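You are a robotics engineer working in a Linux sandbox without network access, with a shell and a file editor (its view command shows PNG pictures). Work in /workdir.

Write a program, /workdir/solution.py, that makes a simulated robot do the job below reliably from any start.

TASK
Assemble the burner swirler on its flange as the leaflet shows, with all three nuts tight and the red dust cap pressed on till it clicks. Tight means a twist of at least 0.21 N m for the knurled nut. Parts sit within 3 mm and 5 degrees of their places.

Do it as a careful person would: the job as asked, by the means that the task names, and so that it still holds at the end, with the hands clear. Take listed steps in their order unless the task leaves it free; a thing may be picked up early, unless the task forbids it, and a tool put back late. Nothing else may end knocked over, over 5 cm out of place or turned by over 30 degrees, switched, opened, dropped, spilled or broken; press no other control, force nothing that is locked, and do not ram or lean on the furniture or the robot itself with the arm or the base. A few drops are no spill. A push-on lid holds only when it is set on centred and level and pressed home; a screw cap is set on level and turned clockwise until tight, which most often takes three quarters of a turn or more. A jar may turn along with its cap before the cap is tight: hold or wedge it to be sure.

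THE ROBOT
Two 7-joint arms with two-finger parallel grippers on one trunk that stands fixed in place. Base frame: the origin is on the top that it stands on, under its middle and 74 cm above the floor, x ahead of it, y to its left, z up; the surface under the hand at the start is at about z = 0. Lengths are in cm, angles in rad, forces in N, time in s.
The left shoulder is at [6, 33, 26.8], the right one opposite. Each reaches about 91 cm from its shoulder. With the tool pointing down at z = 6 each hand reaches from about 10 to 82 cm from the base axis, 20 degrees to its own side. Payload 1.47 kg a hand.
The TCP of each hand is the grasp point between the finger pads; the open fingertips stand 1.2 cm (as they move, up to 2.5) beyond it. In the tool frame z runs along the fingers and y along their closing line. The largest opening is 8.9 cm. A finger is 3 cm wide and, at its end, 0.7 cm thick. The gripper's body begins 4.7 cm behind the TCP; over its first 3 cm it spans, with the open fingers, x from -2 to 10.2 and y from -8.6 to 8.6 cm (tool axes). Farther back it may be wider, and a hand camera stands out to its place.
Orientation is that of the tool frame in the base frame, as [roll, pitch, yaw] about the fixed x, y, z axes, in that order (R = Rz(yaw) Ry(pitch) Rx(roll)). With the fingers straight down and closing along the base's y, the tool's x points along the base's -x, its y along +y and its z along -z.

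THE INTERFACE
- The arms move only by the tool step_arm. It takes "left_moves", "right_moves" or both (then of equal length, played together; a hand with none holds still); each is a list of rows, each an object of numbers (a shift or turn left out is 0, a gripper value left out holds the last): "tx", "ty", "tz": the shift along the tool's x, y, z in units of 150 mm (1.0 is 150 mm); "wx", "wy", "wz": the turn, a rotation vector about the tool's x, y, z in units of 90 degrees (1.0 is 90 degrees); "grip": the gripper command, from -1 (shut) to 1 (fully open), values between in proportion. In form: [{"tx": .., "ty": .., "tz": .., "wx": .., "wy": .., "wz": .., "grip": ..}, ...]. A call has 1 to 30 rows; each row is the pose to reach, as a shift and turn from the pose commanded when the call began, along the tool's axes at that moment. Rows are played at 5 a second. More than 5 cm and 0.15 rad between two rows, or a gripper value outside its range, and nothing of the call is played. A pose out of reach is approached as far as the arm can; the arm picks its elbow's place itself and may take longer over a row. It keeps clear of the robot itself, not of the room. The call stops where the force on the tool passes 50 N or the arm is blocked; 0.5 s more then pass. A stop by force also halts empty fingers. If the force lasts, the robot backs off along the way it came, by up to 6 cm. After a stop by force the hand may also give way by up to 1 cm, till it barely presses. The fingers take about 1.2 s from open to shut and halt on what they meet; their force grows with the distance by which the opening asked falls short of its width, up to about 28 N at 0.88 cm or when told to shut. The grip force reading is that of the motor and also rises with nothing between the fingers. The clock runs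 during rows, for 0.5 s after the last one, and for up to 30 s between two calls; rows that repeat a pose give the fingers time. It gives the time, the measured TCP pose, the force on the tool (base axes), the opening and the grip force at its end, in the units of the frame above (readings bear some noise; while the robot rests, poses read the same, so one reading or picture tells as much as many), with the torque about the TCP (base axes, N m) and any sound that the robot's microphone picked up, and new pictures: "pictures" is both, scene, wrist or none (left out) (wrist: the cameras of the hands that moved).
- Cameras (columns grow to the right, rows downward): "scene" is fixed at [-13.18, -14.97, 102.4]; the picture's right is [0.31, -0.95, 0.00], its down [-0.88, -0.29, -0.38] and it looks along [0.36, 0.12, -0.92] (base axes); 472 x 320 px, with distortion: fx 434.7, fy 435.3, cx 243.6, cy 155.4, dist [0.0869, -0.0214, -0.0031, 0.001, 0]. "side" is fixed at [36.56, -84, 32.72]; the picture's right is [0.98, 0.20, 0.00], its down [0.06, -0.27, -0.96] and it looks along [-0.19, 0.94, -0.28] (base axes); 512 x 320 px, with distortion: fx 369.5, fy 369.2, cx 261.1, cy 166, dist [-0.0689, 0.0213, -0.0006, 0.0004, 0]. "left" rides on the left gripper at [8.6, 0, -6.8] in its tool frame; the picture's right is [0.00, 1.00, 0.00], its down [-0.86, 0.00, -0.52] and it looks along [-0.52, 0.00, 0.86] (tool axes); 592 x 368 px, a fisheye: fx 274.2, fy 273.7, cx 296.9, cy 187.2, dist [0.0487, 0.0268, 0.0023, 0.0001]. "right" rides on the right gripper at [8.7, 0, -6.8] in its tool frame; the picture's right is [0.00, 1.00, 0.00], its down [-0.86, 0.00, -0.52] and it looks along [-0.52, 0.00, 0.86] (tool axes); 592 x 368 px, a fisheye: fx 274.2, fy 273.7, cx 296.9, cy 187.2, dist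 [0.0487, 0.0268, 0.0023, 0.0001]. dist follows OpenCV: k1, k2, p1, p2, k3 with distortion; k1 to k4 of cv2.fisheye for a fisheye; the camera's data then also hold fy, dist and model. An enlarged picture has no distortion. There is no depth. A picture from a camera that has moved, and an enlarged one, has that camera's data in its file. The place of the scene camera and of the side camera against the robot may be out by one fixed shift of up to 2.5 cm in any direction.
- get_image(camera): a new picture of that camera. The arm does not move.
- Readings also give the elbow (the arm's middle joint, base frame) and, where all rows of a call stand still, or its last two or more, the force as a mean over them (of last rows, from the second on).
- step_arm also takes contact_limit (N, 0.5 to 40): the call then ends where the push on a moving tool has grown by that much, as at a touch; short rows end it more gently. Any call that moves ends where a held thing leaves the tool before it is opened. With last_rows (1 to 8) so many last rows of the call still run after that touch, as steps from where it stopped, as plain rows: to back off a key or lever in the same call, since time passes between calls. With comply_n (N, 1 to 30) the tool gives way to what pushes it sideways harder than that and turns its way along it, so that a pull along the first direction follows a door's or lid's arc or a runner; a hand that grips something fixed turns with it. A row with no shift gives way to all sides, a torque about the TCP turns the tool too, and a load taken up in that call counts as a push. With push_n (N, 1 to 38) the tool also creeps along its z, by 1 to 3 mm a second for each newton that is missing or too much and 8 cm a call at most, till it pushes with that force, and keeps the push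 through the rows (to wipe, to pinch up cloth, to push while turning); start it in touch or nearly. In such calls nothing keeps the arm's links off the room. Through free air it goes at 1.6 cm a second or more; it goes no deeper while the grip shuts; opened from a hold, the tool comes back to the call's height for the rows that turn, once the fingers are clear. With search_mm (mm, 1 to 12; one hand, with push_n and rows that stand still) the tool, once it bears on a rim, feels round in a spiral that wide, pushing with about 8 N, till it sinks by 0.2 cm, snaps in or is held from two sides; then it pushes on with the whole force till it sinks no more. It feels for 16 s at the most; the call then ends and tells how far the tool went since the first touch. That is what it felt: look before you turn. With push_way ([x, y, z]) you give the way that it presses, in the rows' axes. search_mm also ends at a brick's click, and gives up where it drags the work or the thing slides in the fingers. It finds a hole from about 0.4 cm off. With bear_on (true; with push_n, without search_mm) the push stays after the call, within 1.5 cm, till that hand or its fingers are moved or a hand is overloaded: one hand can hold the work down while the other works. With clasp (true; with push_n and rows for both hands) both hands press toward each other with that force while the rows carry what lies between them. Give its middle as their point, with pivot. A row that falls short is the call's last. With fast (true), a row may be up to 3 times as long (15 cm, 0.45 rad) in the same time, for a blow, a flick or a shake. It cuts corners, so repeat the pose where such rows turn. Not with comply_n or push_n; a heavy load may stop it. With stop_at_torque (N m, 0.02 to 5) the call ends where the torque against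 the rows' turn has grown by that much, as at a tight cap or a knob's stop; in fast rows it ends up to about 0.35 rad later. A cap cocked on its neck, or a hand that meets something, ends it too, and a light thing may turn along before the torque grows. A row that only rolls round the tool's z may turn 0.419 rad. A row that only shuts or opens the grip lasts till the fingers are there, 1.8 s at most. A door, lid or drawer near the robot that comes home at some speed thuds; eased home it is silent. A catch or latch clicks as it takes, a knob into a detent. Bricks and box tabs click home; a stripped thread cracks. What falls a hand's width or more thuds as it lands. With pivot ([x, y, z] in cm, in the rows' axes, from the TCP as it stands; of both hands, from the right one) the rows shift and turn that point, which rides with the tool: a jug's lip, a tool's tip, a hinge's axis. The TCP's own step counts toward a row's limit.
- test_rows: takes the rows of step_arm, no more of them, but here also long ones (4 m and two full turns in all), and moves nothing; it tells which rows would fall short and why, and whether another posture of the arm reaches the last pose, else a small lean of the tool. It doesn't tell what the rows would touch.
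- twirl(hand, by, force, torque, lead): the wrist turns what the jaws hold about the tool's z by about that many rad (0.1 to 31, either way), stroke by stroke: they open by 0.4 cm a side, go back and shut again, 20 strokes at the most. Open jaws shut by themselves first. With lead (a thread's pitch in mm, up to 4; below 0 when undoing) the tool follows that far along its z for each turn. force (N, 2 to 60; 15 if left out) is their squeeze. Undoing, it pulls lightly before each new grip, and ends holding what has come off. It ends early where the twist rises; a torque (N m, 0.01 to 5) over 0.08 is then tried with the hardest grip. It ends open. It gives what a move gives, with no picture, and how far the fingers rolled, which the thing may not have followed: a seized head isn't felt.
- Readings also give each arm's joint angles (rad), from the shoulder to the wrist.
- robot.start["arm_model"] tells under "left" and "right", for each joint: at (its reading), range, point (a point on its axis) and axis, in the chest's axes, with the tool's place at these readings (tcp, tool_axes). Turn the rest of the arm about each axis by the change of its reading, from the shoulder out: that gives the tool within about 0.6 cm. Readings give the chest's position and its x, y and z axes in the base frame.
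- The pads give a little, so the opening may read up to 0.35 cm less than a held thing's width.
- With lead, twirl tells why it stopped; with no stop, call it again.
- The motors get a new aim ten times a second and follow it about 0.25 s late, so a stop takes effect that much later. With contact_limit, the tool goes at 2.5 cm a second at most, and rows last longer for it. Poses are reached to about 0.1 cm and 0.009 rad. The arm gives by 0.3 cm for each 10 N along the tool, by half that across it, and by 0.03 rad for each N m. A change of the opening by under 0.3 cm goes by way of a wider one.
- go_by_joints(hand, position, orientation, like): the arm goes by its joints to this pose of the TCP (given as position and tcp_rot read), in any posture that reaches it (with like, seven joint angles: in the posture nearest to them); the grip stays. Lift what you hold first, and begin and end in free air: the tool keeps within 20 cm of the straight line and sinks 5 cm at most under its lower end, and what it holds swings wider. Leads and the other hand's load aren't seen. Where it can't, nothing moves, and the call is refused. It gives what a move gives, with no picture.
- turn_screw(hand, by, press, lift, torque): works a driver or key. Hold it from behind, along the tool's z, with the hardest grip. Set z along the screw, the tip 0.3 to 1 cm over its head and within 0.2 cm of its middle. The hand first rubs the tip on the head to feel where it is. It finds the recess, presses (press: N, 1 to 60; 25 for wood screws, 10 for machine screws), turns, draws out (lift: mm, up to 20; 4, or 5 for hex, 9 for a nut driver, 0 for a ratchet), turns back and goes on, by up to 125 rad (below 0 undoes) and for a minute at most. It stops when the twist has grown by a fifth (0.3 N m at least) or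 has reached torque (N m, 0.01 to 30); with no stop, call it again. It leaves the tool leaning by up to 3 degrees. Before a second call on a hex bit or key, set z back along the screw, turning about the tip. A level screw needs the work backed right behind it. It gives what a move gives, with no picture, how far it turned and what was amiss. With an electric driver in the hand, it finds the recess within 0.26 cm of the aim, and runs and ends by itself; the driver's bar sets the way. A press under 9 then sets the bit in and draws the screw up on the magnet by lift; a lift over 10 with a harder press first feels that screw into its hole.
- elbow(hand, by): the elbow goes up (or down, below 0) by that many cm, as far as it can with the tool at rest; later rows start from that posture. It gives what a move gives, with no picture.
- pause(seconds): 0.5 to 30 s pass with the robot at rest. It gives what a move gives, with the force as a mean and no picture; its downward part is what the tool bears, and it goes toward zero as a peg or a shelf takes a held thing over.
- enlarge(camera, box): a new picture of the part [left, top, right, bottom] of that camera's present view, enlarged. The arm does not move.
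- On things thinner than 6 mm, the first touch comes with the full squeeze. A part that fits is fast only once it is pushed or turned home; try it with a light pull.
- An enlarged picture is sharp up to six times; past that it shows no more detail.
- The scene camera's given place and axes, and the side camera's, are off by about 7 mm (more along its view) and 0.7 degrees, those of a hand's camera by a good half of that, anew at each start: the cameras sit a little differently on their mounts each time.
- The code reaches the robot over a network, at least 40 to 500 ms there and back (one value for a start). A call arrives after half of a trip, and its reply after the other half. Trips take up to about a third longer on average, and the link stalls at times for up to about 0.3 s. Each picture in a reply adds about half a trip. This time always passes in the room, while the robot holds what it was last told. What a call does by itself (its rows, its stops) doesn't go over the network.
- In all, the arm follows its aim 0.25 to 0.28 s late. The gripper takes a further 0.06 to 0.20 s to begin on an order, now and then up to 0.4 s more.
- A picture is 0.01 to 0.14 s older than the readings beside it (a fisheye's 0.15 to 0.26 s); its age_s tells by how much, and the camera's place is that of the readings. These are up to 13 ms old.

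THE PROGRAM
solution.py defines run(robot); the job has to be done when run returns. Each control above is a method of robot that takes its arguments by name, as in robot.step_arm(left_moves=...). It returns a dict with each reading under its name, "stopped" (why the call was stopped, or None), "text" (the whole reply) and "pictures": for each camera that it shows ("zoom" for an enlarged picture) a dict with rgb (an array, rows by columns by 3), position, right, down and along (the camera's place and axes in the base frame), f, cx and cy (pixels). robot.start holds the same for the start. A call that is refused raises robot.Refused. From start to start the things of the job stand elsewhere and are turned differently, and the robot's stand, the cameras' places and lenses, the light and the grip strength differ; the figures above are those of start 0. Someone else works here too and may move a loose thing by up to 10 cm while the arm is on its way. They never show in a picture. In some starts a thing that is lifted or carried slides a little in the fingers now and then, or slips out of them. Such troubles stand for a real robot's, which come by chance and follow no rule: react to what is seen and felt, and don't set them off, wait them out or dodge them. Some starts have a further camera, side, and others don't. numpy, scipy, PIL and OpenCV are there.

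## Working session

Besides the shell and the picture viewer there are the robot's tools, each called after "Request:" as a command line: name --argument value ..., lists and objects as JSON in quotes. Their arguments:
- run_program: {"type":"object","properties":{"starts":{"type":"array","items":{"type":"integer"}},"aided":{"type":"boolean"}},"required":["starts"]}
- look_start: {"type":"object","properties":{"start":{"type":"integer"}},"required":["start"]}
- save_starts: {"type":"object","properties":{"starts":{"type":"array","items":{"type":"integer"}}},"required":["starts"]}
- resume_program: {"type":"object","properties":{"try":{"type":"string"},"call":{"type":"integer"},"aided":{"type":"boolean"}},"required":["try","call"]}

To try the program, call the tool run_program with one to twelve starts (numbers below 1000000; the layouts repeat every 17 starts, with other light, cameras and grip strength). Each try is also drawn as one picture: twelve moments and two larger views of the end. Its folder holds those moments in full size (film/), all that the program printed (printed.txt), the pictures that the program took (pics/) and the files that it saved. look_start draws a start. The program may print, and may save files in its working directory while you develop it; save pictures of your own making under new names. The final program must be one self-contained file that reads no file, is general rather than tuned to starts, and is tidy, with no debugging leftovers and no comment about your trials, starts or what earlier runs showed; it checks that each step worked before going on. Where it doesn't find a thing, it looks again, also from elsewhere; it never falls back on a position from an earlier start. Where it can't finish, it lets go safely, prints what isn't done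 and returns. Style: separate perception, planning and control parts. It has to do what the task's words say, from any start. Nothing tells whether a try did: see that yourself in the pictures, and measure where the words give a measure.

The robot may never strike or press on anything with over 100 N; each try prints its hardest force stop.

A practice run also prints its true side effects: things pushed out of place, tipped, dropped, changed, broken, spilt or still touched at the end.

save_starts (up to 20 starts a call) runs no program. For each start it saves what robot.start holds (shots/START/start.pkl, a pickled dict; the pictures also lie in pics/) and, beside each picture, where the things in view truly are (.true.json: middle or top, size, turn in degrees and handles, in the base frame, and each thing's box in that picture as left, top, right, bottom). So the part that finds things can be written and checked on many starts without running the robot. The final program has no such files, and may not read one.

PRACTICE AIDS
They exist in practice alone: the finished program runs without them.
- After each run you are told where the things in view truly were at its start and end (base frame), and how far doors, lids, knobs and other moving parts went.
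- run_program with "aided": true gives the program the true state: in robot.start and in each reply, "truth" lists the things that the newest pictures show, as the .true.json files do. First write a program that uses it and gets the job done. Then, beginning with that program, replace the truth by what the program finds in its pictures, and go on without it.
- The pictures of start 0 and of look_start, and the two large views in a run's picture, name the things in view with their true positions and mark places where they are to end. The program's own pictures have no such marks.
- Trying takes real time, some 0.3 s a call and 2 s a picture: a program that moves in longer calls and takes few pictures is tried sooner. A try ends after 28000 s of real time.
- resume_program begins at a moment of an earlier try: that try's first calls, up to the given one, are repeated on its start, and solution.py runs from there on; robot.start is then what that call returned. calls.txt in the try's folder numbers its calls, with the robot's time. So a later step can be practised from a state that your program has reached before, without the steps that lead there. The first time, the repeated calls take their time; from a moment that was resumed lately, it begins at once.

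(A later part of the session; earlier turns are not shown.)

Request:
run_program --starts '[0,1,2,3,4,5,7,8,9,10,11,12]' --aided true

```text
start 0: the program ran to its end; ended at 67 s after 49 calls; force stops 0; side effects: none; picture: runs/017_start0/film.png
truly, at the start (base frame, cm): burner flange middle [18.9, 6.2, 3.5], turned 82.0 degrees; swirl vane middle [22.5, 35.7, 3.2], turned 0.0 degrees; swirl vane middle [22.5, 32.1, 3.2], turned 0.0 degrees; swirl vane middle [22.5, 28.5, 3.2], turned 0.0 degrees; swirl vane middle [22.5, 24.9, 3.2], turned 0.0 degrees; swirl vane middle [22.5, 21.3, 3.2], turned 0.0 degrees; swirl vane middle [17.1, 33.9, 3.2], turned 0.0 degrees; swirl vane middle [17.1, 30.3, 3.2], turned 0.0 degrees; swirl vane middle [17.1, 26.7, 3.2], turned 0.0 degrees; swirl vane middle [17.1, 23.1, 3.2], turned 0.0 degrees; hub cone middle [30.0, 27.7, 1.6], turned -17.0 degrees; fuel nozzle middle [15.9, 49.0, 1.6], turned -150.0 degrees; outlet cover middle [23.0, -16.9, 2.0], turned -88.0 degrees; copper seal ring middle [1.7, 23.7, 0.5], turned -18.0 degrees; knurled nut middle [1.6, -18.8, 0.8], turned 71.0 degrees; knurled nut middle [15.0, -31.4, 0.8], turned 96.0 degrees
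truly, at the end (base frame, cm): burner flange middle [18.9, 6.2, 3.5], turned 82.0 degrees; swirl vane middle [22.5, 35.7, 3.2], turned 0.0 degrees; swirl vane middle [22.5, 32.1, 3.2], turned 0.0 degrees; swirl vane middle [22.5, 28.5, 3.2], turned 0.0 degrees; swirl vane middle [22.5, 24.9, 3.2], turned 0.0 degrees; swirl vane middle [22.5, 21.3, 3.2], turned 0.0 degrees; swirl vane middle [17.1, 33.9, 3.2], turned 0.0 degrees; swirl vane middle [17.1, 30.3, 3.2], turned 0.0 degrees; swirl vane middle [17.1, 26.7, 3.2], turned 0.0 degrees; swirl vane middle [17.1, 23.1, 3.2], turned 0.0 degrees; hub cone middle [30.0, 27.7, 1.6], turned -17.0 degrees; fuel nozzle middle [15.9, 49.0, 1.6], turned -150.0 degrees; outlet cover middle [23.0, -16.9, 2.0], turned -88.0 degrees; copper seal ring middle [1.7, 23.7, 0.5], turned -18.0 degrees; knurled nut middle [1.6, -18.8, 0.8], turned 71.0 degrees; knurled nut middle [15.0, -31.4, 0.8], turned 96.0 degrees
grip force 22.0
grip force 22.8
cpu 0.8088834 clock 67.4

start 1: the program ran to its end; ended at 77 s after 49 calls; force stops 0; side effects: none; picture: runs/017_start1/film.png
truly, at the start (base frame, cm): burner flange middle [36.1, 14.5, 3.5], turned -133.0 degrees; swirl vane middle [61.5, 38.1, 3.2], turned -36.0 degrees; swirl vane middle [59.4, 35.2, 3.2], turned -36.0 degrees; swirl vane middle [57.3, 32.3, 3.2], turned -36.0 degrees; swirl vane middle [55.1, 29.4, 3.2], turned -36.0 degrees; swirl vane middle [53.0, 26.5, 3.2], turned -36.0 degrees; swirl vane middle [56.1, 39.8, 3.2], turned -36.0 degrees; swirl vane middle [54.0, 36.9, 3.2], turned -36.0 degrees; swirl vane middle [51.8, 34.0, 3.2], turned -36.0 degrees; swirl vane middle [49.7, 31.1, 3.2], turned -36.0 degrees; hub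 cone middle [49.0, 48.4, 1.6], turned 81.0 degrees; fuel nozzle middle [43.2, 25.9, 1.6], turned -67.0 degrees; outlet cover middle [22.4, -1.3, 2.0], turned 138.0 degrees; copper seal ring middle [67.9, 55.8, 0.5], turned 32.0 degrees; knurled nut middle [5.7, -9.9, 0.8], turned 157.0 degrees; knurled nut middle [17.0, 22.4, 0.8], turned -113.0 degrees
truly, at the end (base frame, cm): burner flange middle [36.1, 14.5, 3.5], turned -133.0 degrees; swirl vane middle [61.5, 38.1, 3.2], turned -36.0 degrees; swirl vane middle [59.4, 35.2, 3.2], turned -36.0 degrees; swirl vane middle [57.3, 32.3, 3.2], turned -36.0 degrees; swirl vane middle [55.1, 29.4, 3.2], turned -36.0 degrees; swirl vane middle [53.0, 26.5, 3.2], turned -36.0 degrees; swirl vane middle [56.1, 39.8, 3.2], turned -36.0 degrees; swirl vane middle [54.0, 36.9, 3.2], turned -36.0 degrees; swirl vane middle [51.8, 34.0, 3.2], turned -36.0 degrees; swirl vane middle [49.7, 31.1, 3.2], turned -36.0 degrees; hub cone middle [49.0, 48.4, 1.6], turned 81.0 degrees; fuel nozzle middle [43.2, 25.9, 1.6], turned -67.0 degrees; outlet cover middle [22.4, -1.3, 2.0], turned 138.0 degrees; copper seal ring middle [67.9, 55.8, 0.5], turned 32.0 degrees; knurled nut middle [5.7, -9.9, 0.8], turned 157.0 degrees; knurled nut middle [17.0, 22.4, 0.8], turned -113.0 degrees
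grip force 21.0
grip force 22.8
cpu 0.754151274 clock 76.7

start 2: the program ran to its end; ended at 82 s after 49 calls; force stops 0; side effects: none; picture: runs/017_start2/film.png
truly, at the start (base frame, cm): burner flange middle [31.0, 19.7, 3.5], turned 177.0 degrees; swirl vane middle [25.8, 49.0, 3.2], turned 17.0 degrees; swirl vane middle [26.8, 45.5, 3.2], turned 17.0 degrees; swirl vane middle [27.9, 42.1, 3.2], turned 17.0 degrees; swirl vane middle [28.9, 38.6, 3.2], turned 17.0 degrees; swirl vane middle [30.0, 35.2, 3.2], turned 17.0 degrees; swirl vane middle [21.1, 45.7, 3.2], turned 17.0 degrees; swirl vane middle [22.2, 42.2, 3.2], turned 17.0 degrees; swirl vane middle [23.2, 38.8, 3.2], turned 17.0 degrees; swirl vane middle [24.3, 35.4, 3.2], turned 17.0 degrees; hub cone middle [4.7, 45.3, 1.6], turned 145.0 degrees; fuel nozzle middle [20.6, 77.4, 1.6], turned 156.0 degrees; outlet cover middle [22.5, -1.5, 2.0], turned -12.0 degrees; copper seal ring middle [31.0, 62.3, 0.5], turned -150.0 degrees; knurled nut middle [9.8, 24.9, 0.8], turned -155.0 degrees; knurled nut middle [41.3, 4.3, 0.8], turned 57.0 degrees
truly, at the end (base frame, cm): burner flange middle [31.0, 19.7, 3.5], turned 177.0 degrees; swirl vane middle [25.8, 49.0, 3.2], turned 17.0 degrees; swirl vane middle [26.8, 45.5, 3.2], turned 17.0 degrees; swirl vane middle [27.9, 42.1, 3.2], turned 17.0 degrees; swirl vane middle [28.9, 38.6, 3.2], turned 17.0 degrees; swirl vane middle [30.0, 35.2, 3.2], turned 17.0 degrees; swirl vane middle [21.1, 45.7, 3.2], turned 17.0 degrees; swirl vane middle [22.2, 42.2, 3.2], turned 17.0 degrees; swirl vane middle [23.2, 38.8, 3.2], turned 17.0 degrees; swirl vane middle [24.3, 35.4, 3.2], turned 17.0 degrees; fuel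 nozzle middle [20.6, 77.4, 1.6], turned 156.0 degrees; outlet cover middle [22.5, -1.5, 2.0], turned -12.0 degrees; copper seal ring middle [31.0, 62.3, 0.5], turned -150.0 degrees; knurled nut middle [9.8, 24.9, 0.8], turned -155.0 degrees; knurled nut middle [41.3, 4.3, 0.8], turned 57.0 degrees; knurled nut middle [13.8, -17.7, 0.8], turned 40.0 degrees
grip force 18.4
grip force 18.4
cpu 0.923473963 clock 81.9

start 3: the program ran to its end; ended at 80 s after 49 calls; force stops 0; side effects: none; picture: runs/017_start3/film.png
truly, at the start (base frame, cm): burner flange middle [30.4, 15.8, 3.5], turned -82.0 degrees; swirl vane middle [30.1, 46.2, 3.2], turned 32.0 degrees; swirl vane middle [32.0, 43.2, 3.2], turned 32.0 degrees; swirl vane middle [33.9, 40.1, 3.2], turned 32.0 degrees; swirl vane middle [35.8, 37.1, 3.2], turned 32.0 degrees; swirl vane middle [37.7, 34.0, 3.2], turned 32.0 degrees; swirl vane middle [26.4, 41.8, 3.2], turned 32.0 degrees; swirl vane middle [28.3, 38.8, 3.2], turned 32.0 degrees; swirl vane middle [30.3, 35.7, 3.2], turned 32.0 degrees; swirl vane middle [32.2, 32.7, 3.2], turned 32.0 degrees; hub cone middle [37.3, 59.5, 1.6], turned -9.0 degrees; fuel nozzle middle [16.7, 28.9, 1.6], turned -170.0 degrees; outlet cover middle [43.5, -9.9, 2.0], turned 178.0 degrees; copper seal ring middle [14.1, 47.5, 0.5], turned 52.0 degrees; knurled nut middle [31.4, 1.5, 0.8], turned -165.0 degrees; knurled nut middle [50.0, -31.8, 0.8], turned -119.0 degrees
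truly, at the end (base frame, cm): burner flange middle [30.4, 15.8, 3.5], turned -82.0 degrees; swirl vane middle [30.1, 46.2, 3.2], turned 32.0 degrees; swirl vane middle [32.0, 43.2, 3.2], turned 32.0 degrees; swirl vane middle [33.9, 40.1, 3.2], turned 32.0 degrees; swirl vane middle [35.8, 37.1, 3.2], turned 32.0 degrees; swirl vane middle [37.7, 34.0, 3.2], turned 32.0 degrees; swirl vane middle [26.4, 41.8, 3.2], turned 32.0 degrees; swirl vane middle [28.3, 38.8, 3.2], turned 32.0 degrees; swirl vane middle [30.3, 35.7, 3.2], turned 32.0 degrees; swirl vane middle [32.2, 32.7, 3.2], turned 32.0 degrees; hub cone middle [37.3, 59.5, 1.6], turned -9.0 degrees; fuel nozzle middle [16.7, 28.9, 1.6], turned -170.0 degrees; outlet cover middle [43.5, -9.9, 2.0], turned 178.0 degrees; copper seal ring middle [14.1, 47.5, 0.5], turned 52.0 degrees; knurled nut middle [31.4, 1.5, 0.8], turned -165.0 degrees; knurled nut middle [50.0, -31.8, 0.8], turned -119.0 degrees
grip force 22.4
grip force 21.7
cpu 0.948427188 clock 79.8

start 4: the program ran to its end; ended at 77 s after 49 calls; force stops 0; side effects: none; picture: runs/017_start4/film.png
truly, at the start (base frame, cm): burner flange middle [27.1, 17.9, 3.5], turned -115.0 degrees; swirl vane middle [25.4, 49.2, 3.2], turned 6.0 degrees; swirl vane middle [25.7, 45.6, 3.2], turned 6.0 degrees; swirl vane middle [26.0, 42.0, 3.2], turned 6.0 degrees; swirl vane middle [26.4, 38.4, 3.2], turned 6.0 degrees; swirl vane middle [26.7, 34.8, 3.2], turned 6.0 degrees; swirl vane middle [20.2, 46.9, 3.2], turned 6.0 degrees; swirl vane middle [20.5, 43.3, 3.2], turned 6.0 degrees; swirl vane middle [20.8, 39.7, 3.2], turned 6.0 degrees; swirl vane middle [21.2, 36.1, 3.2], turned 6.0 degrees; hub cone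 middle [34.4, 34.0, 1.6], turned 179.0 degrees; fuel nozzle middle [19.1, 62.3, 1.6], turned 14.0 degrees; outlet cover middle [12.8, -15.1, 2.0], turned 178.0 degrees; copper seal ring middle [11.0, 58.4, 0.5], turned 14.0 degrees; knurled nut middle [20.9, -2.3, 0.8], turned -166.0 degrees; knurled nut middle [41.0, -19.3, 0.8], turned -33.0 degrees
truly, at the end (base frame, cm): burner flange middle [27.1, 17.9, 3.5], turned -115.0 degrees; swirl vane middle [25.4, 49.2, 3.2], turned 6.0 degrees; swirl vane middle [25.7, 45.6, 3.2], turned 6.0 degrees; swirl vane middle [26.0, 42.0, 3.2], turned 6.0 degrees; swirl vane middle [26.4, 38.4, 3.2], turned 6.0 degrees; swirl vane middle [26.7, 34.8, 3.2], turned 6.0 degrees; swirl vane middle [20.2, 46.9, 3.2], turned 6.0 degrees; swirl vane middle [20.5, 43.3, 3.2], turned 6.0 degrees; swirl vane middle [20.8, 39.7, 3.2], turned 6.0 degrees; swirl vane middle [21.2, 36.1, 3.2], turned 6.0 degrees; hub cone middle [34.4, 34.0, 1.6], turned 179.0 degrees; fuel nozzle middle [19.1, 62.3, 1.6], turned 14.0 degrees; outlet cover middle [12.8, -15.1, 2.0], turned 178.0 degrees; copper seal ring middle [11.0, 58.4, 0.5], turned 14.0 degrees; knurled nut middle [20.9, -2.3, 0.8], turned -166.0 degrees; knurled nut middle [41.0, -19.3, 0.8], turned -33.0 degrees
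grip force 21.0
grip force 20.7
cpu 0.776113671 clock 76.6

start 5: the program ran to its end; ended at 88 s after 49 calls; force stops 0; side effects: none; picture: runs/017_start5/film.png
truly, at the start (base frame, cm): burner flange middle [31.2, 15.1, 3.5], turned 88.0 degrees; swirl vane middle [21.8, 49.0, 3.2], turned 25.0 degrees; swirl vane middle [23.3, 45.8, 3.2], turned 25.0 degrees; swirl vane middle [24.8, 42.5, 3.2], turned 25.0 degrees; swirl vane middle [26.3, 39.2, 3.2], turned 25.0 degrees; swirl vane middle [27.9, 36.0, 3.2], turned 25.0 degrees; swirl vane middle [17.7, 45.1, 3.2], turned 25.0 degrees; swirl vane middle [19.2, 41.9, 3.2], turned 25.0 degrees; swirl vane middle [20.7, 38.6, 3.2], turned 25.0 degrees; swirl vane middle [22.2, 35.3, 3.2], turned 25.0 degrees; hub cone middle [23.3, 60.0, 1.6], turned 63.0 degrees; fuel nozzle middle [44.1, 37.7, 1.6], turned -162.0 degrees; outlet cover middle [45.9, -10.0, 2.0], turned 59.0 degrees; copper seal ring middle [44.3, 55.7, 0.5], turned -173.0 degrees; knurled nut middle [21.7, -3.1, 0.8], turned 127.0 degrees; knurled nut middle [30.1, -34.8, 0.8], turned 23.0 degrees
truly, at the end (base frame, cm): burner flange middle [31.2, 15.1, 3.5], turned 88.0 degrees; swirl vane middle [21.8, 49.0, 3.2], turned 25.0 degrees; swirl vane middle [23.3, 45.8, 3.2], turned 25.0 degrees; swirl vane middle [24.8, 42.5, 3.2], turned 25.0 degrees; swirl vane middle [26.3, 39.2, 3.2], turned 25.0 degrees; swirl vane middle [27.9, 36.0, 3.2], turned 25.0 degrees; swirl vane middle [17.7, 45.1, 3.2], turned 25.0 degrees; swirl vane middle [19.2, 41.9, 3.2], turned 25.0 degrees; swirl vane middle [20.7, 38.6, 3.2], turned 25.0 degrees; swirl vane middle [22.2, 35.3, 3.2], turned 25.0 degrees; hub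 cone middle [23.3, 60.0, 1.6], turned 63.0 degrees; fuel nozzle middle [44.1, 37.7, 1.6], turned -162.0 degrees; outlet cover middle [45.9, -10.0, 2.0], turned 59.0 degrees; copper seal ring middle [44.3, 55.7, 0.5], turned -173.0 degrees; knurled nut middle [21.7, -3.1, 0.8], turned 127.0 degrees; knurled nut middle [30.1, -34.8, 0.8], turned 23.0 degrees
grip force 23.0
grip force 20.5
cpu 0.789197387 clock 87.8

start 7: the program ran to its end; ended at 71 s after 49 calls; force stops 0; side effects: none; picture: runs/017_start7/film.png
truly, at the start (base frame, cm): burner flange middle [24.9, 17.0, 3.5], turned -94.0 degrees; swirl vane middle [22.5, 45.7, 3.2], turned 0.0 degrees; swirl vane middle [22.5, 42.1, 3.2], turned 0.0 degrees; swirl vane middle [22.5, 38.5, 3.2], turned 0.0 degrees; swirl vane middle [22.5, 34.9, 3.2], turned 0.0 degrees; swirl vane middle [22.5, 31.3, 3.2], turned 0.0 degrees; swirl vane middle [17.1, 43.9, 3.2], turned 0.0 degrees; swirl vane middle [17.1, 40.3, 3.2], turned 0.0 degrees; swirl vane middle [17.1, 36.7, 3.2], turned 0.0 degrees; swirl vane middle [17.1, 33.1, 3.2], turned 0.0 degrees; hub cone middle [27.0, 55.0, 1.6], turned 29.0 degrees; fuel nozzle middle [29.3, 63.6, 1.6], turned 154.0 degrees; outlet cover middle [22.4, -9.5, 2.0], turned 171.0 degrees; copper seal ring middle [19.4, 53.2, 0.5], turned 22.0 degrees; knurled nut middle [14.9, -26.9, 0.8], turned 1.0 degrees; knurled nut middle [9.4, -19.7, 0.8], turned -82.0 degrees
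truly, at the end (base frame, cm): burner flange middle [24.9, 17.0, 3.5], turned -94.0 degrees; swirl vane middle [22.5, 45.7, 3.2], turned 0.0 degrees; swirl vane middle [22.5, 42.1, 3.2], turned 0.0 degrees; swirl vane middle [22.5, 38.5, 3.2], turned 0.0 degrees; swirl vane middle [22.5, 34.9, 3.2], turned 0.0 degrees; swirl vane middle [22.5, 31.3, 3.2], turned 0.0 degrees; swirl vane middle [17.1, 43.9, 3.2], turned 0.0 degrees; swirl vane middle [17.1, 40.3, 3.2], turned 0.0 degrees; swirl vane middle [17.1, 36.7, 3.2], turned 0.0 degrees; swirl vane middle [17.1, 33.1, 3.2], turned 0.0 degrees; hub cone middle [27.0, 55.0, 1.6], turned 29.0 degrees; fuel nozzle middle [29.3, 63.6, 1.6], turned 154.0 degrees; outlet cover middle [22.4, -9.5, 2.0], turned 171.0 degrees; copper seal ring middle [19.4, 53.2, 0.5], turned 22.0 degrees; knurled nut middle [14.9, -26.9, 0.8], turned 1.0 degrees; knurled nut middle [9.4, -19.7, 0.8], turned -82.0 degrees
grip force 22.8
grip force 18.3
cpu 0.772789652 clock 71.4

start 8: the program ran to its end; ended at 73 s after 49 calls; force stops 0; side effects: none; picture: runs/017_start8/film.png
truly, at the start (base frame, cm): burner flange middle [38.4, 13.5, 3.5], turned -45.0 degrees; swirl vane middle [58.0, 32.4, 3.2], turned -75.0 degrees; swirl vane middle [54.5, 31.5, 3.2], turned -75.0 degrees; swirl vane middle [51.1, 30.6, 3.2], turned -75.0 degrees; swirl vane middle [47.6, 29.7, 3.2], turned -75.0 degrees; swirl vane middle [44.1, 28.7, 3.2], turned -75.0 degrees; swirl vane middle [54.9, 37.2, 3.2], turned -75.0 degrees; swirl vane middle [51.4, 36.3, 3.2], turned -75.0 degrees; swirl vane middle [47.9, 35.3, 3.2], turned -75.0 degrees; swirl vane middle [44.5, 34.4, 3.2], turned -75.0 degrees; hub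 cone middle [53.7, 60.8, 1.6], turned -127.0 degrees; fuel nozzle middle [33.0, 26.9, 1.6], turned -11.0 degrees; outlet cover middle [23.1, -3.1, 2.0], turned -158.0 degrees; copper seal ring middle [38.6, 49.9, 0.5], turned 149.0 degrees; knurled nut middle [-1.2, 14.7, 0.8], turned -53.0 degrees; knurled nut middle [14.0, 24.7, 0.8], turned 139.0 degrees
truly, at the end (base frame, cm): burner flange middle [38.4, 13.5, 3.5], turned -45.0 degrees; swirl vane middle [58.0, 32.4, 3.2], turned -75.0 degrees; swirl vane middle [54.5, 31.5, 3.2], turned -75.0 degrees; swirl vane middle [51.1, 30.6, 3.2], turned -75.0 degrees; swirl vane middle [47.6, 29.7, 3.2], turned -75.0 degrees; swirl vane middle [44.1, 28.7, 3.2], turned -75.0 degrees; swirl vane middle [54.9, 37.2, 3.2], turned -75.0 degrees; swirl vane middle [51.4, 36.3, 3.2], turned -75.0 degrees; swirl vane middle [47.9, 35.3, 3.2], turned -75.0 degrees; swirl vane middle [44.5, 34.4, 3.2], turned -75.0 degrees; hub cone middle [53.7, 60.8, 1.6], turned -127.0 degrees; fuel nozzle middle [33.0, 26.9, 1.6], turned -11.0 degrees; outlet cover middle [23.1, -3.1, 2.0], turned -158.0 degrees; copper seal ring middle [38.6, 49.9, 0.5], turned 149.0 degrees; knurled nut middle [-1.2, 14.7, 0.8], turned -53.0 degrees; knurled nut middle [14.0, 24.7, 0.8], turned 139.0 degrees
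grip force 23.1
grip force 22.5
cpu 0.823548784 clock 72.9

start 9: the program ran to its end; ended at 72 s after 49 calls; force stops 0; side effects: none; picture: runs/017_start9/film.png
truly, at the start (base frame, cm): burner flange middle [30.4, 20.7, 3.5], turned -88.0 degrees; swirl vane middle [38.1, 50.1, 3.2], turned -6.0 degrees; swirl vane middle [37.7, 46.5, 3.2], turned -6.0 degrees; swirl vane middle [37.3, 43.0, 3.2], turned -6.0 degrees; swirl vane middle [36.9, 39.4, 3.2], turned -6.0 degrees; swirl vane middle [36.5, 35.8, 3.2], turned -6.0 degrees; swirl vane middle [32.6, 48.9, 3.2], turned -6.0 degrees; swirl vane middle [32.2, 45.3, 3.2], turned -6.0 degrees; swirl vane middle [31.8, 41.8, 3.2], turned -6.0 degrees; swirl vane middle [31.4, 38.2, 3.2], turned -6.0 degrees; hub cone middle [13.6, 65.7, 1.6], turned -25.0 degrees; fuel nozzle middle [35.6, 59.0, 1.6], turned -65.0 degrees; outlet cover middle [20.5, -1.7, 2.0], turned -160.0 degrees; copper seal ring middle [22.4, 70.1, 0.5], turned -86.0 degrees; knurled nut middle [21.8, -30.2, 0.8], turned 21.0 degrees; knurled nut middle [41.7, 2.3, 0.8], turned 54.0 degrees
truly, at the end (base frame, cm): burner flange middle [30.4, 20.7, 3.5], turned -88.0 degrees; swirl vane middle [38.1, 50.1, 3.2], turned -6.0 degrees; swirl vane middle [37.7, 46.5, 3.2], turned -6.0 degrees; swirl vane middle [37.3, 43.0, 3.2], turned -6.0 degrees; swirl vane middle [36.9, 39.4, 3.2], turned -6.0 degrees; swirl vane middle [36.5, 35.8, 3.2], turned -6.0 degrees; swirl vane middle [32.6, 48.9, 3.2], turned -6.0 degrees; swirl vane middle [32.2, 45.3, 3.2], turned -6.0 degrees; swirl vane middle [31.8, 41.8, 3.2], turned -6.0 degrees; swirl vane middle [31.4, 38.2, 3.2], turned -6.0 degrees; hub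 cone middle [13.6, 65.7, 1.6], turned -25.0 degrees; fuel nozzle middle [35.6, 59.0, 1.6], turned -65.0 degrees; outlet cover middle [20.5, -1.7, 2.0], turned -160.0 degrees; copper seal ring middle [22.4, 70.1, 0.5], turned -86.0 degrees; knurled nut middle [21.8, -30.2, 0.8], turned 21.0 degrees; knurled nut middle [41.7, 2.3, 0.8], turned 54.0 degrees
grip force 17.6
grip force 18.8
cpu 0.73064415 clock 72.0

start 10: the program ran to its end; ended at 72 s after 49 calls; force stops 0; side effects: none; picture: runs/017_start10/film.png
truly, at the start (base frame, cm): burner flange middle [37.1, 15.8, 3.5], turned 49.0 degrees; swirl vane middle [63.5, 29.5, 3.2], turned -60.0 degrees; swirl vane middle [60.4, 27.7, 3.2], turned -60.0 degrees; swirl vane middle [57.3, 25.9, 3.2], turned -60.0 degrees; swirl vane middle [54.1, 24.1, 3.2], turned -60.0 degrees; swirl vane middle [51.0, 22.3, 3.2], turned -60.0 degrees; swirl vane middle [59.2, 33.3, 3.2], turned -60.0 degrees; swirl vane middle [56.1, 31.5, 3.2], turned -60.0 degrees; swirl vane middle [53.0, 29.7, 3.2], turned -60.0 degrees; swirl vane middle [49.9, 27.9, 3.2], turned -60.0 degrees; hub cone middle [37.0, 41.7, 1.6], turned 51.0 degrees; fuel nozzle middle [68.4, 36.9, 1.6], turned 112.0 degrees; outlet cover middle [20.7, 2.0, 2.0], turned -134.0 degrees; copper seal ring middle [61.9, 48.6, 0.5], turned -126.0 degrees; knurled nut middle [7.6, -15.4, 0.8], turned -36.0 degrees; knurled nut middle [15.3, -14.0, 0.8], turned 84.0 degrees
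truly, at the end (base frame, cm): burner flange middle [37.1, 15.8, 3.5], turned 49.0 degrees; swirl vane middle [63.5, 29.5, 3.2], turned -60.0 degrees; swirl vane middle [60.4, 27.7, 3.2], turned -60.0 degrees; swirl vane middle [57.3, 25.9, 3.2], turned -60.0 degrees; swirl vane middle [54.1, 24.1, 3.2], turned -60.0 degrees; swirl vane middle [51.0, 22.3, 3.2], turned -60.0 degrees; swirl vane middle [59.2, 33.3, 3.2], turned -60.0 degrees; swirl vane middle [56.1, 31.5, 3.2], turned -60.0 degrees; swirl vane middle [53.0, 29.7, 3.2], turned -60.0 degrees; swirl vane middle [49.9, 27.9, 3.2], turned -60.0 degrees; hub cone middle [37.0, 41.7, 1.6], turned 51.0 degrees; fuel nozzle middle [68.4, 36.9, 1.6], turned 112.0 degrees; outlet cover middle [20.7, 2.0, 2.0], turned -134.0 degrees; copper seal ring middle [61.9, 48.6, 0.5], turned -126.0 degrees; knurled nut middle [7.6, -15.4, 0.8], turned -36.0 degrees; knurled nut middle [15.3, -14.0, 0.8], turned 84.0 degrees
grip force 22.4
grip force 23.3
cpu 0.817795856 clock 72.0

start 11: the program ran to its end; ended at 77 s after 49 calls; force stops 0; side effects: none; picture: runs/017_start11/film.png
truly, at the start (base frame, cm): burner flange middle [34.2, 16.8, 3.5], turned -135.0 degrees; swirl vane middle [59.8, 38.3, 3.2], turned -64.0 degrees; swirl vane middle [56.6, 36.8, 3.2], turned -64.0 degrees; swirl vane middle [53.4, 35.2, 3.2], turned -64.0 degrees; swirl vane middle [50.1, 33.6, 3.2], turned -64.0 degrees; swirl vane middle [46.9, 32.1, 3.2], turned -64.0 degrees; swirl vane middle [55.9, 42.4, 3.2], turned -64.0 degrees; swirl vane middle [52.6, 40.8, 3.2], turned -64.0 degrees; swirl vane middle [49.4, 39.3, 3.2], turned -64.0 degrees; swirl vane middle [46.2, 37.7, 3.2], turned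 -64.0 degrees; hub cone middle [45.0, 48.1, 1.6], turned -128.0 degrees; fuel nozzle middle [28.3, 33.5, 1.6], turned 157.0 degrees; outlet cover middle [21.1, -1.6, 2.0], turned -149.0 degrees; copper seal ring middle [67.1, 61.6, 0.5], turned -145.0 degrees; knurled nut middle [10.7, -12.2, 0.8], turned 102.0 degrees; knurled nut middle [-3.7, -15.9, 0.8], turned 166.0 degrees
truly, at the end (base frame, cm): burner flange middle [34.2, 16.8, 3.5], turned -135.0 degrees; swirl vane middle [59.8, 38.3, 3.2], turned -64.0 degrees; swirl vane middle [56.6, 36.8, 3.2], turned -64.0 degrees; swirl vane middle [53.4, 35.2, 3.2], turned -64.0 degrees; swirl vane middle [50.1, 33.6, 3.2], turned -64.0 degrees; swirl vane middle [46.9, 32.1, 3.2], turned -64.0 degrees; swirl vane middle [55.9, 42.4, 3.2], turned -64.0 degrees; swirl vane middle [52.6, 40.8, 3.2], turned -64.0 degrees; swirl vane middle [49.4, 39.3, 3.2], turned -64.0 degrees; swirl vane middle [46.2, 37.7, 3.2], turned -64.0 degrees; hub cone middle [45.0, 48.1, 1.6], turned -128.0 degrees; fuel nozzle middle [28.3, 33.5, 1.6], turned 157.0 degrees; outlet cover middle [21.1, -1.6, 2.0], turned -149.0 degrees; copper seal ring middle [67.1, 61.6, 0.5], turned -145.0 degrees; knurled nut middle [10.7, -12.2, 0.8], turned 102.0 degrees; knurled nut middle [-3.7, -15.9, 0.8], turned 166.0 degrees
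grip force 22.9
grip force 22.7
cpu 0.887664972 clock 76.5

start 12: the program ran to its end; ended at 89 s after 49 calls; force stops 0; side effects: none; picture: runs/017_start12/film.png
truly, at the start (base frame, cm): burner flange middle [24.3, 10.1, 3.5], turned 20.0 degrees; swirl vane middle [21.8, 44.6, 3.2], turned 12.0 degrees; swirl vane middle [22.6, 41.0, 3.2], turned 12.0 degrees; swirl vane middle [23.3, 37.5, 3.2], turned 12.0 degrees; swirl vane middle [24.1, 34.0, 3.2], turned 12.0 degrees; swirl vane middle [24.9, 30.5, 3.2], turned 12.0 degrees; swirl vane middle [16.9, 41.7, 3.2], turned 12.0 degrees; swirl vane middle [17.7, 38.1, 3.2], turned 12.0 degrees; swirl vane middle [18.4, 34.6, 3.2], turned 12.0 degrees; swirl vane middle [19.2, 31.1, 3.2], turned 12.0 degrees; hub cone middle [26.3, 61.7, 1.6], turned -175.0 degrees; fuel nozzle middle [34.0, 26.1, 1.6], turned 117.0 degrees; outlet cover middle [38.9, -31.5, 2.0], turned -148.0 degrees; copper seal ring middle [34.6, 55.0, 0.5], turned 33.0 degrees; knurled nut middle [20.5, -34.3, 0.8], turned -147.0 degrees; knurled nut middle [28.3, -11.5, 0.8], turned 28.0 degrees
truly, at the end (base frame, cm): burner flange middle [24.3, 10.1, 3.5], turned 20.0 degrees; swirl vane middle [21.8, 44.6, 3.2], turned 12.0 degrees; swirl vane middle [22.6, 41.0, 3.2], turned 12.0 degrees; swirl vane middle [23.3, 37.5, 3.2], turned 12.0 degrees; swirl vane middle [24.1, 34.0, 3.2], turned 12.0 degrees; swirl vane middle [24.9, 30.5, 3.2], turned 12.0 degrees; swirl vane middle [16.9, 41.7, 3.2], turned 12.0 degrees; swirl vane middle [17.7, 38.1, 3.2], turned 12.0 degrees; swirl vane middle [18.4, 34.6, 3.2], turned 12.0 degrees; swirl vane middle [19.2, 31.1, 3.2], turned 12.0 degrees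; hub cone middle [26.3, 61.7, 1.6], turned -175.0 degrees; fuel nozzle middle [34.0, 26.1, 1.6], turned 117.0 degrees; outlet cover middle [38.9, -31.5, 2.0], turned -148.0 degrees; copper seal ring middle [34.6, 55.0, 0.5], turned 33.0 degrees; knurled nut middle [20.5, -34.3, 0.8], turned -147.0 degrees; knurled nut middle [28.3, -11.5, 0.8], turned 28.0 degrees
grip force 20.5
grip force 22.8
cpu 0.903570891 clock 88.3
```

Request:
run_program --starts '[13,14,15,16,17,19,23,33]' --aided true

```text
start 13: the program ran to its end; ended at 78 s after 49 calls; force stops 0; side effects: none; picture: runs/018_start13/film.png
truly, at the start (base frame, cm): burner flange middle [35.2, 16.1, 3.5], turned -133.0 degrees; swirl vane middle [50.6, 40.4, 3.2], turned -50.0 degrees; swirl vane middle [47.8, 38.1, 3.2], turned -50.0 degrees; swirl vane middle [45.1, 35.8, 3.2], turned -50.0 degrees; swirl vane middle [42.3, 33.5, 3.2], turned -50.0 degrees; swirl vane middle [39.6, 31.1, 3.2], turned -50.0 degrees; swirl vane middle [45.7, 43.4, 3.2], turned -50.0 degrees; swirl vane middle [42.9, 41.1, 3.2], turned -50.0 degrees; swirl vane middle [40.2, 38.8, 3.2], turned -50.0 degrees; swirl vane middle [37.4, 36.4, 3.2], turned -50.0 degrees; hub cone middle [63.2, 23.8, 1.6], turned -4.0 degrees; fuel nozzle middle [50.5, 53.7, 1.6], turned 90.0 degrees; outlet cover middle [21.8, -1.2, 2.0], turned 44.0 degrees; copper seal ring middle [74.1, 27.5, 0.5], turned -81.0 degrees; knurled nut middle [9.8, -12.1, 0.8], turned 21.0 degrees; knurled nut middle [13.3, -15.9, 0.8], turned 116.0 degrees
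truly, at the end (base frame, cm): burner flange middle [35.2, 16.1, 3.5], turned -133.0 degrees; swirl vane middle [50.6, 40.4, 3.2], turned -50.0 degrees; swirl vane middle [47.8, 38.1, 3.2], turned -50.0 degrees; swirl vane middle [45.1, 35.8, 3.2], turned -50.0 degrees; swirl vane middle [42.3, 33.5, 3.2], turned -50.0 degrees; swirl vane middle [39.6, 31.1, 3.2], turned -50.0 degrees; swirl vane middle [45.7, 43.4, 3.2], turned -50.0 degrees; swirl vane middle [42.9, 41.1, 3.2], turned -50.0 degrees; swirl vane middle [40.2, 38.8, 3.2], turned -50.0 degrees; swirl vane middle [37.4, 36.4, 3.2], turned -50.0 degrees; hub cone middle [63.2, 23.8, 1.6], turned -4.0 degrees; fuel nozzle middle [50.5, 53.7, 1.6], turned 90.0 degrees; outlet cover middle [21.8, -1.2, 2.0], turned 44.0 degrees; copper seal ring middle [74.1, 27.5, 0.5], turned -81.0 degrees; knurled nut middle [9.8, -12.1, 0.8], turned 21.0 degrees; knurled nut middle [13.3, -15.9, 0.8], turned 116.0 degrees
grip force 20.0
grip force 22.3
cpu 0.806414108 clock 78.3

start 14: the program ran to its end; ended at 71 s after 49 calls; force stops 0; side effects: none; picture: runs/018_start14/film.png
truly, at the start (base frame, cm): burner flange middle [25.9, 21.5, 3.5], turned -85.0 degrees; swirl vane middle [25.3, 50.2, 3.2], turned 4.0 degrees; swirl vane middle [25.5, 46.6, 3.2], turned 4.0 degrees; swirl vane middle [25.8, 43.0, 3.2], turned 4.0 degrees; swirl vane middle [26.0, 39.4, 3.2], turned 4.0 degrees; swirl vane middle [26.2, 35.8, 3.2], turned 4.0 degrees; swirl vane middle [20.0, 48.1, 3.2], turned 4.0 degrees; swirl vane middle [20.2, 44.5, 3.2], turned 4.0 degrees; swirl vane middle [20.5, 40.9, 3.2], turned 4.0 degrees; swirl vane middle [20.7, 37.3, 3.2], turned 4.0 degrees; hub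 cone middle [36.9, 56.6, 1.6], turned 51.0 degrees; fuel nozzle middle [35.9, 36.9, 1.6], turned 145.0 degrees; outlet cover middle [16.5, -0.4, 2.0], turned 163.0 degrees; copper seal ring middle [6.5, 46.3, 0.5], turned 63.0 degrees; knurled nut middle [39.2, -6.9, 0.8], turned -52.0 degrees; knurled nut middle [48.3, -12.1, 0.8], turned 68.0 degrees
truly, at the end (base frame, cm): burner flange middle [25.9, 21.5, 3.5], turned -85.0 degrees; swirl vane middle [25.3, 50.2, 3.2], turned 4.0 degrees; swirl vane middle [25.5, 46.6, 3.2], turned 4.0 degrees; swirl vane middle [25.8, 43.0, 3.2], turned 4.0 degrees; swirl vane middle [26.0, 39.4, 3.2], turned 4.0 degrees; swirl vane middle [26.2, 35.8, 3.2], turned 4.0 degrees; swirl vane middle [20.0, 48.1, 3.2], turned 4.0 degrees; swirl vane middle [20.2, 44.5, 3.2], turned 4.0 degrees; swirl vane middle [20.5, 40.9, 3.2], turned 4.0 degrees; swirl vane middle [20.7, 37.3, 3.2], turned 4.0 degrees; hub cone middle [36.9, 56.6, 1.6], turned 51.0 degrees; fuel nozzle middle [35.9, 36.9, 1.6], turned 145.0 degrees; outlet cover middle [16.5, -0.4, 2.0], turned 163.0 degrees; copper seal ring middle [6.5, 46.3, 0.5], turned 63.0 degrees; knurled nut middle [39.2, -6.9, 0.8], turned -52.0 degrees; knurled nut middle [48.3, -12.1, 0.8], turned 68.0 degrees
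grip force 17.8
grip force 20.4
cpu 0.866447189 clock 71.0

start 15: the program ran to its end; ended at 81 s after 49 calls; force stops 0; side effects: none; picture: runs/018_start15/film.png
truly, at the start (base frame, cm): burner flange middle [35.2, 16.3, 3.5], turned -74.0 degrees; swirl vane middle [40.3, 47.0, 3.2], turned -16.0 degrees; swirl vane middle [39.3, 43.5, 3.2], turned -16.0 degrees; swirl vane middle [38.3, 40.1, 3.2], turned -16.0 degrees; swirl vane middle [37.4, 36.6, 3.2], turned -16.0 degrees; swirl vane middle [36.4, 33.1, 3.2], turned -16.0 degrees; swirl vane middle [34.6, 46.7, 3.2], turned -16.0 degrees; swirl vane middle [33.6, 43.3, 3.2], turned -16.0 degrees; swirl vane middle [32.7, 39.8, 3.2], turned -16.0 degrees; swirl vane middle [31.7, 36.3, 3.2], turned -16.0 degrees; hub cone middle [23.2, 52.8, 1.6], turned 40.0 degrees; fuel nozzle middle [40.4, 59.6, 1.6], turned 179.0 degrees; outlet cover middle [19.1, -7.4, 2.0], turned 97.0 degrees; copper seal ring middle [32.1, 59.2, 0.5], turned -84.0 degrees; knurled nut middle [16.6, 11.8, 0.8], turned -52.0 degrees; knurled nut middle [47.1, -20.3, 0.8], turned 122.0 degrees
truly, at the end (base frame, cm): burner flange middle [35.2, 16.3, 3.5], turned -74.0 degrees; swirl vane middle [40.3, 47.0, 3.2], turned -16.0 degrees; swirl vane middle [39.3, 43.5, 3.2], turned -16.0 degrees; swirl vane middle [38.3, 40.1, 3.2], turned -16.0 degrees; swirl vane middle [37.4, 36.6, 3.2], turned -16.0 degrees; swirl vane middle [36.4, 33.1, 3.2], turned -16.0 degrees; swirl vane middle [34.6, 46.7, 3.2], turned -16.0 degrees; swirl vane middle [33.6, 43.3, 3.2], turned -16.0 degrees; swirl vane middle [32.7, 39.8, 3.2], turned -16.0 degrees; swirl vane middle [31.7, 36.3, 3.2], turned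 -16.0 degrees; hub cone middle [23.2, 52.8, 1.6], turned 40.0 degrees; fuel nozzle middle [40.4, 59.6, 1.6], turned 179.0 degrees; outlet cover middle [19.1, -7.4, 2.0], turned 97.0 degrees; copper seal ring middle [32.1, 59.2, 0.5], turned -84.0 degrees; knurled nut middle [16.6, 11.8, 0.8], turned -52.0 degrees; knurled nut middle [47.1, -20.3, 0.8], turned 122.0 degrees
grip force 17.5
grip force 18.0
cpu 0.799568829 clock 81.0

start 16: the program ran to its end; ended at 84 s after 49 calls; force stops 0; side effects: none; picture: runs/018_start16/film.png
truly, at the start (base frame, cm): burner flange middle [25.3, 10.5, 3.5], turned -129.0 degrees; swirl vane middle [48.2, 30.5, 3.2], turned -45.0 degrees; swirl vane middle [45.7, 28.0, 3.2], turned -45.0 degrees; swirl vane middle [43.1, 25.5, 3.2], turned -45.0 degrees; swirl vane middle [40.6, 22.9, 3.2], turned -45.0 degrees; swirl vane middle [38.0, 20.4, 3.2], turned -45.0 degrees; swirl vane middle [43.1, 33.1, 3.2], turned -45.0 degrees; swirl vane middle [40.6, 30.5, 3.2], turned -45.0 degrees; swirl vane middle [38.0, 28.0, 3.2], turned -45.0 degrees; swirl vane middle [35.5, 25.5, 3.2], turned -45.0 degrees; hub cone middle [44.6, 13.4, 1.6], turned -75.0 degrees; fuel nozzle middle [23.0, 29.6, 1.6], turned -157.0 degrees; outlet cover middle [14.4, -15.3, 2.0], turned -23.0 degrees; copper seal ring middle [51.4, 51.8, 0.5], turned -130.0 degrees; knurled nut middle [-8.3, 3.1, 0.8], turned -93.0 degrees; knurled nut middle [-5.3, -14.9, 0.8], turned 5.0 degrees
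truly, at the end (base frame, cm): burner flange middle [25.3, 10.5, 3.5], turned -129.0 degrees; swirl vane middle [48.2, 30.5, 3.2], turned -45.0 degrees; swirl vane middle [45.7, 28.0, 3.2], turned -45.0 degrees; swirl vane middle [43.1, 25.5, 3.2], turned -45.0 degrees; swirl vane middle [40.6, 22.9, 3.2], turned -45.0 degrees; swirl vane middle [38.0, 20.4, 3.2], turned -45.0 degrees; swirl vane middle [43.1, 33.1, 3.2], turned -45.0 degrees; swirl vane middle [40.6, 30.5, 3.2], turned -45.0 degrees; swirl vane middle [38.0, 28.0, 3.2], turned -45.0 degrees; swirl vane middle [35.5, 25.5, 3.2], turned -45.0 degrees; hub cone middle [44.6, 13.4, 1.6], turned -75.0 degrees; fuel nozzle middle [23.0, 29.6, 1.6], turned -157.0 degrees; outlet cover middle [14.4, -15.3, 2.0], turned -23.0 degrees; copper seal ring middle [51.4, 51.8, 0.5], turned -130.0 degrees; knurled nut middle [-8.3, 3.1, 0.8], turned -93.0 degrees; knurled nut middle [-5.3, -14.9, 0.8], turned 5.0 degrees
grip force 20.0
grip force 20.2
cpu 0.893312182 clock 83.9

start 17: the program ran to its end; ended at 70 s after 49 calls; force stops 0; side effects: none; picture: runs/018_start17/film.png
truly, at the start (base frame, cm): burner flange middle [18.9, 6.2, 3.5], turned 82.0 degrees; swirl vane middle [22.5, 35.7, 3.2], turned 0.0 degrees; swirl vane middle [22.5, 32.1, 3.2], turned 0.0 degrees; swirl vane middle [22.5, 28.5, 3.2], turned 0.0 degrees; swirl vane middle [22.5, 24.9, 3.2], turned 0.0 degrees; swirl vane middle [22.5, 21.3, 3.2], turned 0.0 degrees; swirl vane middle [17.1, 33.9, 3.2], turned 0.0 degrees; swirl vane middle [17.1, 30.3, 3.2], turned 0.0 degrees; swirl vane middle [17.1, 26.7, 3.2], turned 0.0 degrees; swirl vane middle [17.1, 23.1, 3.2], turned 0.0 degrees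; hub cone middle [30.0, 27.7, 1.6], turned -17.0 degrees; fuel nozzle middle [15.9, 49.0, 1.6], turned -150.0 degrees; outlet cover middle [23.0, -16.9, 2.0], turned -88.0 degrees; copper seal ring middle [1.7, 23.7, 0.5], turned -18.0 degrees; knurled nut middle [1.6, -18.8, 0.8], turned 71.0 degrees; knurled nut middle [15.0, -31.4, 0.8], turned 96.0 degrees
truly, at the end (base frame, cm): burner flange middle [18.9, 6.2, 3.5], turned 82.0 degrees; swirl vane middle [22.5, 35.7, 3.2], turned 0.0 degrees; swirl vane middle [22.5, 32.1, 3.2], turned 0.0 degrees; swirl vane middle [22.5, 28.5, 3.2], turned 0.0 degrees; swirl vane middle [22.5, 24.9, 3.2], turned 0.0 degrees; swirl vane middle [22.5, 21.3, 3.2], turned 0.0 degrees; swirl vane middle [17.1, 33.9, 3.2], turned 0.0 degrees; swirl vane middle [17.1, 30.3, 3.2], turned 0.0 degrees; swirl vane middle [17.1, 26.7, 3.2], turned 0.0 degrees; swirl vane middle [17.1, 23.1, 3.2], turned 0.0 degrees; hub cone middle [30.0, 27.7, 1.6], turned -17.0 degrees; fuel nozzle middle [15.9, 49.0, 1.6], turned -150.0 degrees; outlet cover middle [23.0, -16.9, 2.0], turned -88.0 degrees; copper seal ring middle [1.7, 23.7, 0.5], turned -18.0 degrees; knurled nut middle [1.6, -18.8, 0.8], turned 71.0 degrees; knurled nut middle [15.0, -31.4, 0.8], turned 96.0 degrees
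grip force 21.8
grip force 22.1
cpu 0.831432704 clock 69.9

start 19: the program ran to its end; ended at 74 s after 49 calls; force stops 0; side effects: none; picture: runs/018_start19/film.png
truly, at the start (base frame, cm): burner flange middle [31.0, 19.7, 3.5], turned 177.0 degrees; swirl vane middle [25.8, 49.0, 3.2], turned 17.0 degrees; swirl vane middle [26.8, 45.5, 3.2], turned 17.0 degrees; swirl vane middle [27.9, 42.1, 3.2], turned 17.0 degrees; swirl vane middle [28.9, 38.6, 3.2], turned 17.0 degrees; swirl vane middle [30.0, 35.2, 3.2], turned 17.0 degrees; swirl vane middle [21.1, 45.7, 3.2], turned 17.0 degrees; swirl vane middle [22.2, 42.2, 3.2], turned 17.0 degrees; swirl vane middle [23.2, 38.8, 3.2], turned 17.0 degrees; swirl vane middle [24.3, 35.4, 3.2], turned 17.0 degrees; hub cone middle [4.7, 45.3, 1.6], turned 145.0 degrees; fuel nozzle middle [20.6, 77.4, 1.6], turned 156.0 degrees; outlet cover middle [22.5, -1.5, 2.0], turned -12.0 degrees; copper seal ring middle [31.0, 62.3, 0.5], turned -150.0 degrees; knurled nut middle [9.8, 24.9, 0.8], turned -155.0 degrees; knurled nut middle [41.3, 4.3, 0.8], turned 57.0 degrees
truly, at the end (base frame, cm): burner flange middle [31.0, 19.7, 3.5], turned 177.0 degrees; swirl vane middle [25.8, 49.0, 3.2], turned 17.0 degrees; swirl vane middle [26.8, 45.5, 3.2], turned 17.0 degrees; swirl vane middle [27.9, 42.1, 3.2], turned 17.0 degrees; swirl vane middle [28.9, 38.6, 3.2], turned 17.0 degrees; swirl vane middle [30.0, 35.2, 3.2], turned 17.0 degrees; swirl vane middle [21.1, 45.7, 3.2], turned 17.0 degrees; swirl vane middle [22.2, 42.2, 3.2], turned 17.0 degrees; swirl vane middle [23.2, 38.8, 3.2], turned 17.0 degrees; swirl vane middle [24.3, 35.4, 3.2], turned 17.0 degrees; fuel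 nozzle middle [20.6, 77.4, 1.6], turned 156.0 degrees; outlet cover middle [22.5, -1.5, 2.0], turned -12.0 degrees; copper seal ring middle [31.0, 62.3, 0.5], turned -150.0 degrees; knurled nut middle [9.8, 24.9, 0.8], turned -155.0 degrees; knurled nut middle [41.3, 4.3, 0.8], turned 57.0 degrees; knurled nut middle [13.8, -17.7, 0.8], turned 40.0 degrees
grip force 19.1
grip force 18.1
cpu 0.882992525 clock 74.0

start 23: the program ran to its end; ended at 72 s after 49 calls; force stops 0; side effects: none; picture: runs/018_start23/film.png
truly, at the start (base frame, cm): burner flange middle [36.8, 17.0, 3.5], turned -136.0 degrees; swirl vane middle [55.1, 40.4, 3.2], turned -53.0 degrees; swirl vane middle [52.3, 38.2, 3.2], turned -53.0 degrees; swirl vane middle [49.4, 36.0, 3.2], turned -53.0 degrees; swirl vane middle [46.5, 33.8, 3.2], turned -53.0 degrees; swirl vane middle [43.7, 31.6, 3.2], turned -53.0 degrees; swirl vane middle [50.4, 43.6, 3.2], turned -53.0 degrees; swirl vane middle [47.5, 41.4, 3.2], turned -53.0 degrees; swirl vane middle [44.7, 39.2, 3.2], turned -53.0 degrees; swirl vane middle [41.8, 37.0, 3.2], turned -53.0 degrees; hub cone middle [71.2, 30.3, 1.6], turned -66.0 degrees; fuel nozzle middle [54.0, 53.7, 1.6], turned -18.0 degrees; outlet cover middle [23.0, -3.3, 2.0], turned 132.0 degrees; copper seal ring middle [57.4, 31.1, 0.5], turned 57.0 degrees; knurled nut middle [-7.3, -4.0, 0.8], turned -77.0 degrees; knurled nut middle [17.0, -26.2, 0.8], turned 110.0 degrees
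truly, at the end (base frame, cm): burner flange middle [36.8, 17.0, 3.5], turned -136.0 degrees; swirl vane middle [55.1, 40.4, 3.2], turned -53.0 degrees; swirl vane middle [52.3, 38.2, 3.2], turned -53.0 degrees; swirl vane middle [49.4, 36.0, 3.2], turned -53.0 degrees; swirl vane middle [46.5, 33.8, 3.2], turned -53.0 degrees; swirl vane middle [43.7, 31.6, 3.2], turned -53.0 degrees; swirl vane middle [50.4, 43.6, 3.2], turned -53.0 degrees; swirl vane middle [47.5, 41.4, 3.2], turned -53.0 degrees; swirl vane middle [44.7, 39.2, 3.2], turned -53.0 degrees; swirl vane middle [41.8, 37.0, 3.2], turned -53.0 degrees; hub cone middle [71.2, 30.3, 1.6], turned -66.0 degrees; fuel nozzle middle [54.0, 53.7, 1.6], turned -18.0 degrees; outlet cover middle [23.0, -3.3, 2.0], turned 132.0 degrees; copper seal ring middle [57.4, 31.1, 0.5], turned 57.0 degrees; knurled nut middle [-7.3, -4.0, 0.8], turned -77.0 degrees; knurled nut middle [17.0, -26.2, 0.8], turned 110.0 degrees
grip force 19.9
grip force 22.5
cpu 0.886817602 clock 71.7

start 33: the program ran to its end; ended at 93 s after 49 calls; force stops 0; side effects: none; picture: runs/018_start33/film.png
truly, at the start (base frame, cm): burner flange middle [25.3, 10.5, 3.5], turned -129.0 degrees; swirl vane middle [48.2, 30.5, 3.2], turned -45.0 degrees; swirl vane middle [45.7, 28.0, 3.2], turned -45.0 degrees; swirl vane middle [43.1, 25.5, 3.2], turned -45.0 degrees; swirl vane middle [40.6, 22.9, 3.2], turned -45.0 degrees; swirl vane middle [38.0, 20.4, 3.2], turned -45.0 degrees; swirl vane middle [43.1, 33.1, 3.2], turned -45.0 degrees; swirl vane middle [40.6, 30.5, 3.2], turned -45.0 degrees; swirl vane middle [38.0, 28.0, 3.2], turned -45.0 degrees; swirl vane middle [35.5, 25.5, 3.2], turned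 -45.0 degrees; hub cone middle [44.6, 13.4, 1.6], turned -75.0 degrees; fuel nozzle middle [23.0, 29.6, 1.6], turned -157.0 degrees; outlet cover middle [14.4, -15.3, 2.0], turned -23.0 degrees; copper seal ring middle [51.4, 51.8, 0.5], turned -130.0 degrees; knurled nut middle [-8.3, 3.1, 0.8], turned -93.0 degrees; knurled nut middle [-5.3, -14.9, 0.8], turned 5.0 degrees
truly, at the end (base frame, cm): burner flange middle [25.3, 10.5, 3.5], turned -129.0 degrees; swirl vane middle [48.2, 30.5, 3.2], turned -45.0 degrees; swirl vane middle [45.7, 28.0, 3.2], turned -45.0 degrees; swirl vane middle [43.1, 25.5, 3.2], turned -45.0 degrees; swirl vane middle [40.6, 22.9, 3.2], turned -45.0 degrees; swirl vane middle [38.0, 20.4, 3.2], turned -45.0 degrees; swirl vane middle [43.1, 33.1, 3.2], turned -45.0 degrees; swirl vane middle [40.6, 30.5, 3.2], turned -45.0 degrees; swirl vane middle [38.0, 28.0, 3.2], turned -45.0 degrees; swirl vane middle [35.5, 25.5, 3.2], turned -45.0 degrees; hub cone middle [44.6, 13.4, 1.6], turned -75.0 degrees; fuel nozzle middle [23.0, 29.6, 1.6], turned -157.0 degrees; outlet cover middle [14.4, -15.3, 2.0], turned -23.0 degrees; copper seal ring middle [51.4, 51.8, 0.5], turned -130.0 degrees; knurled nut middle [-8.3, 3.1, 0.8], turned -93.0 degrees; knurled nut middle [-5.3, -14.9, 0.8], turned 5.0 degrees
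grip force 22.8
grip force 21.2
cpu 0.803780389 clock 93.2
```

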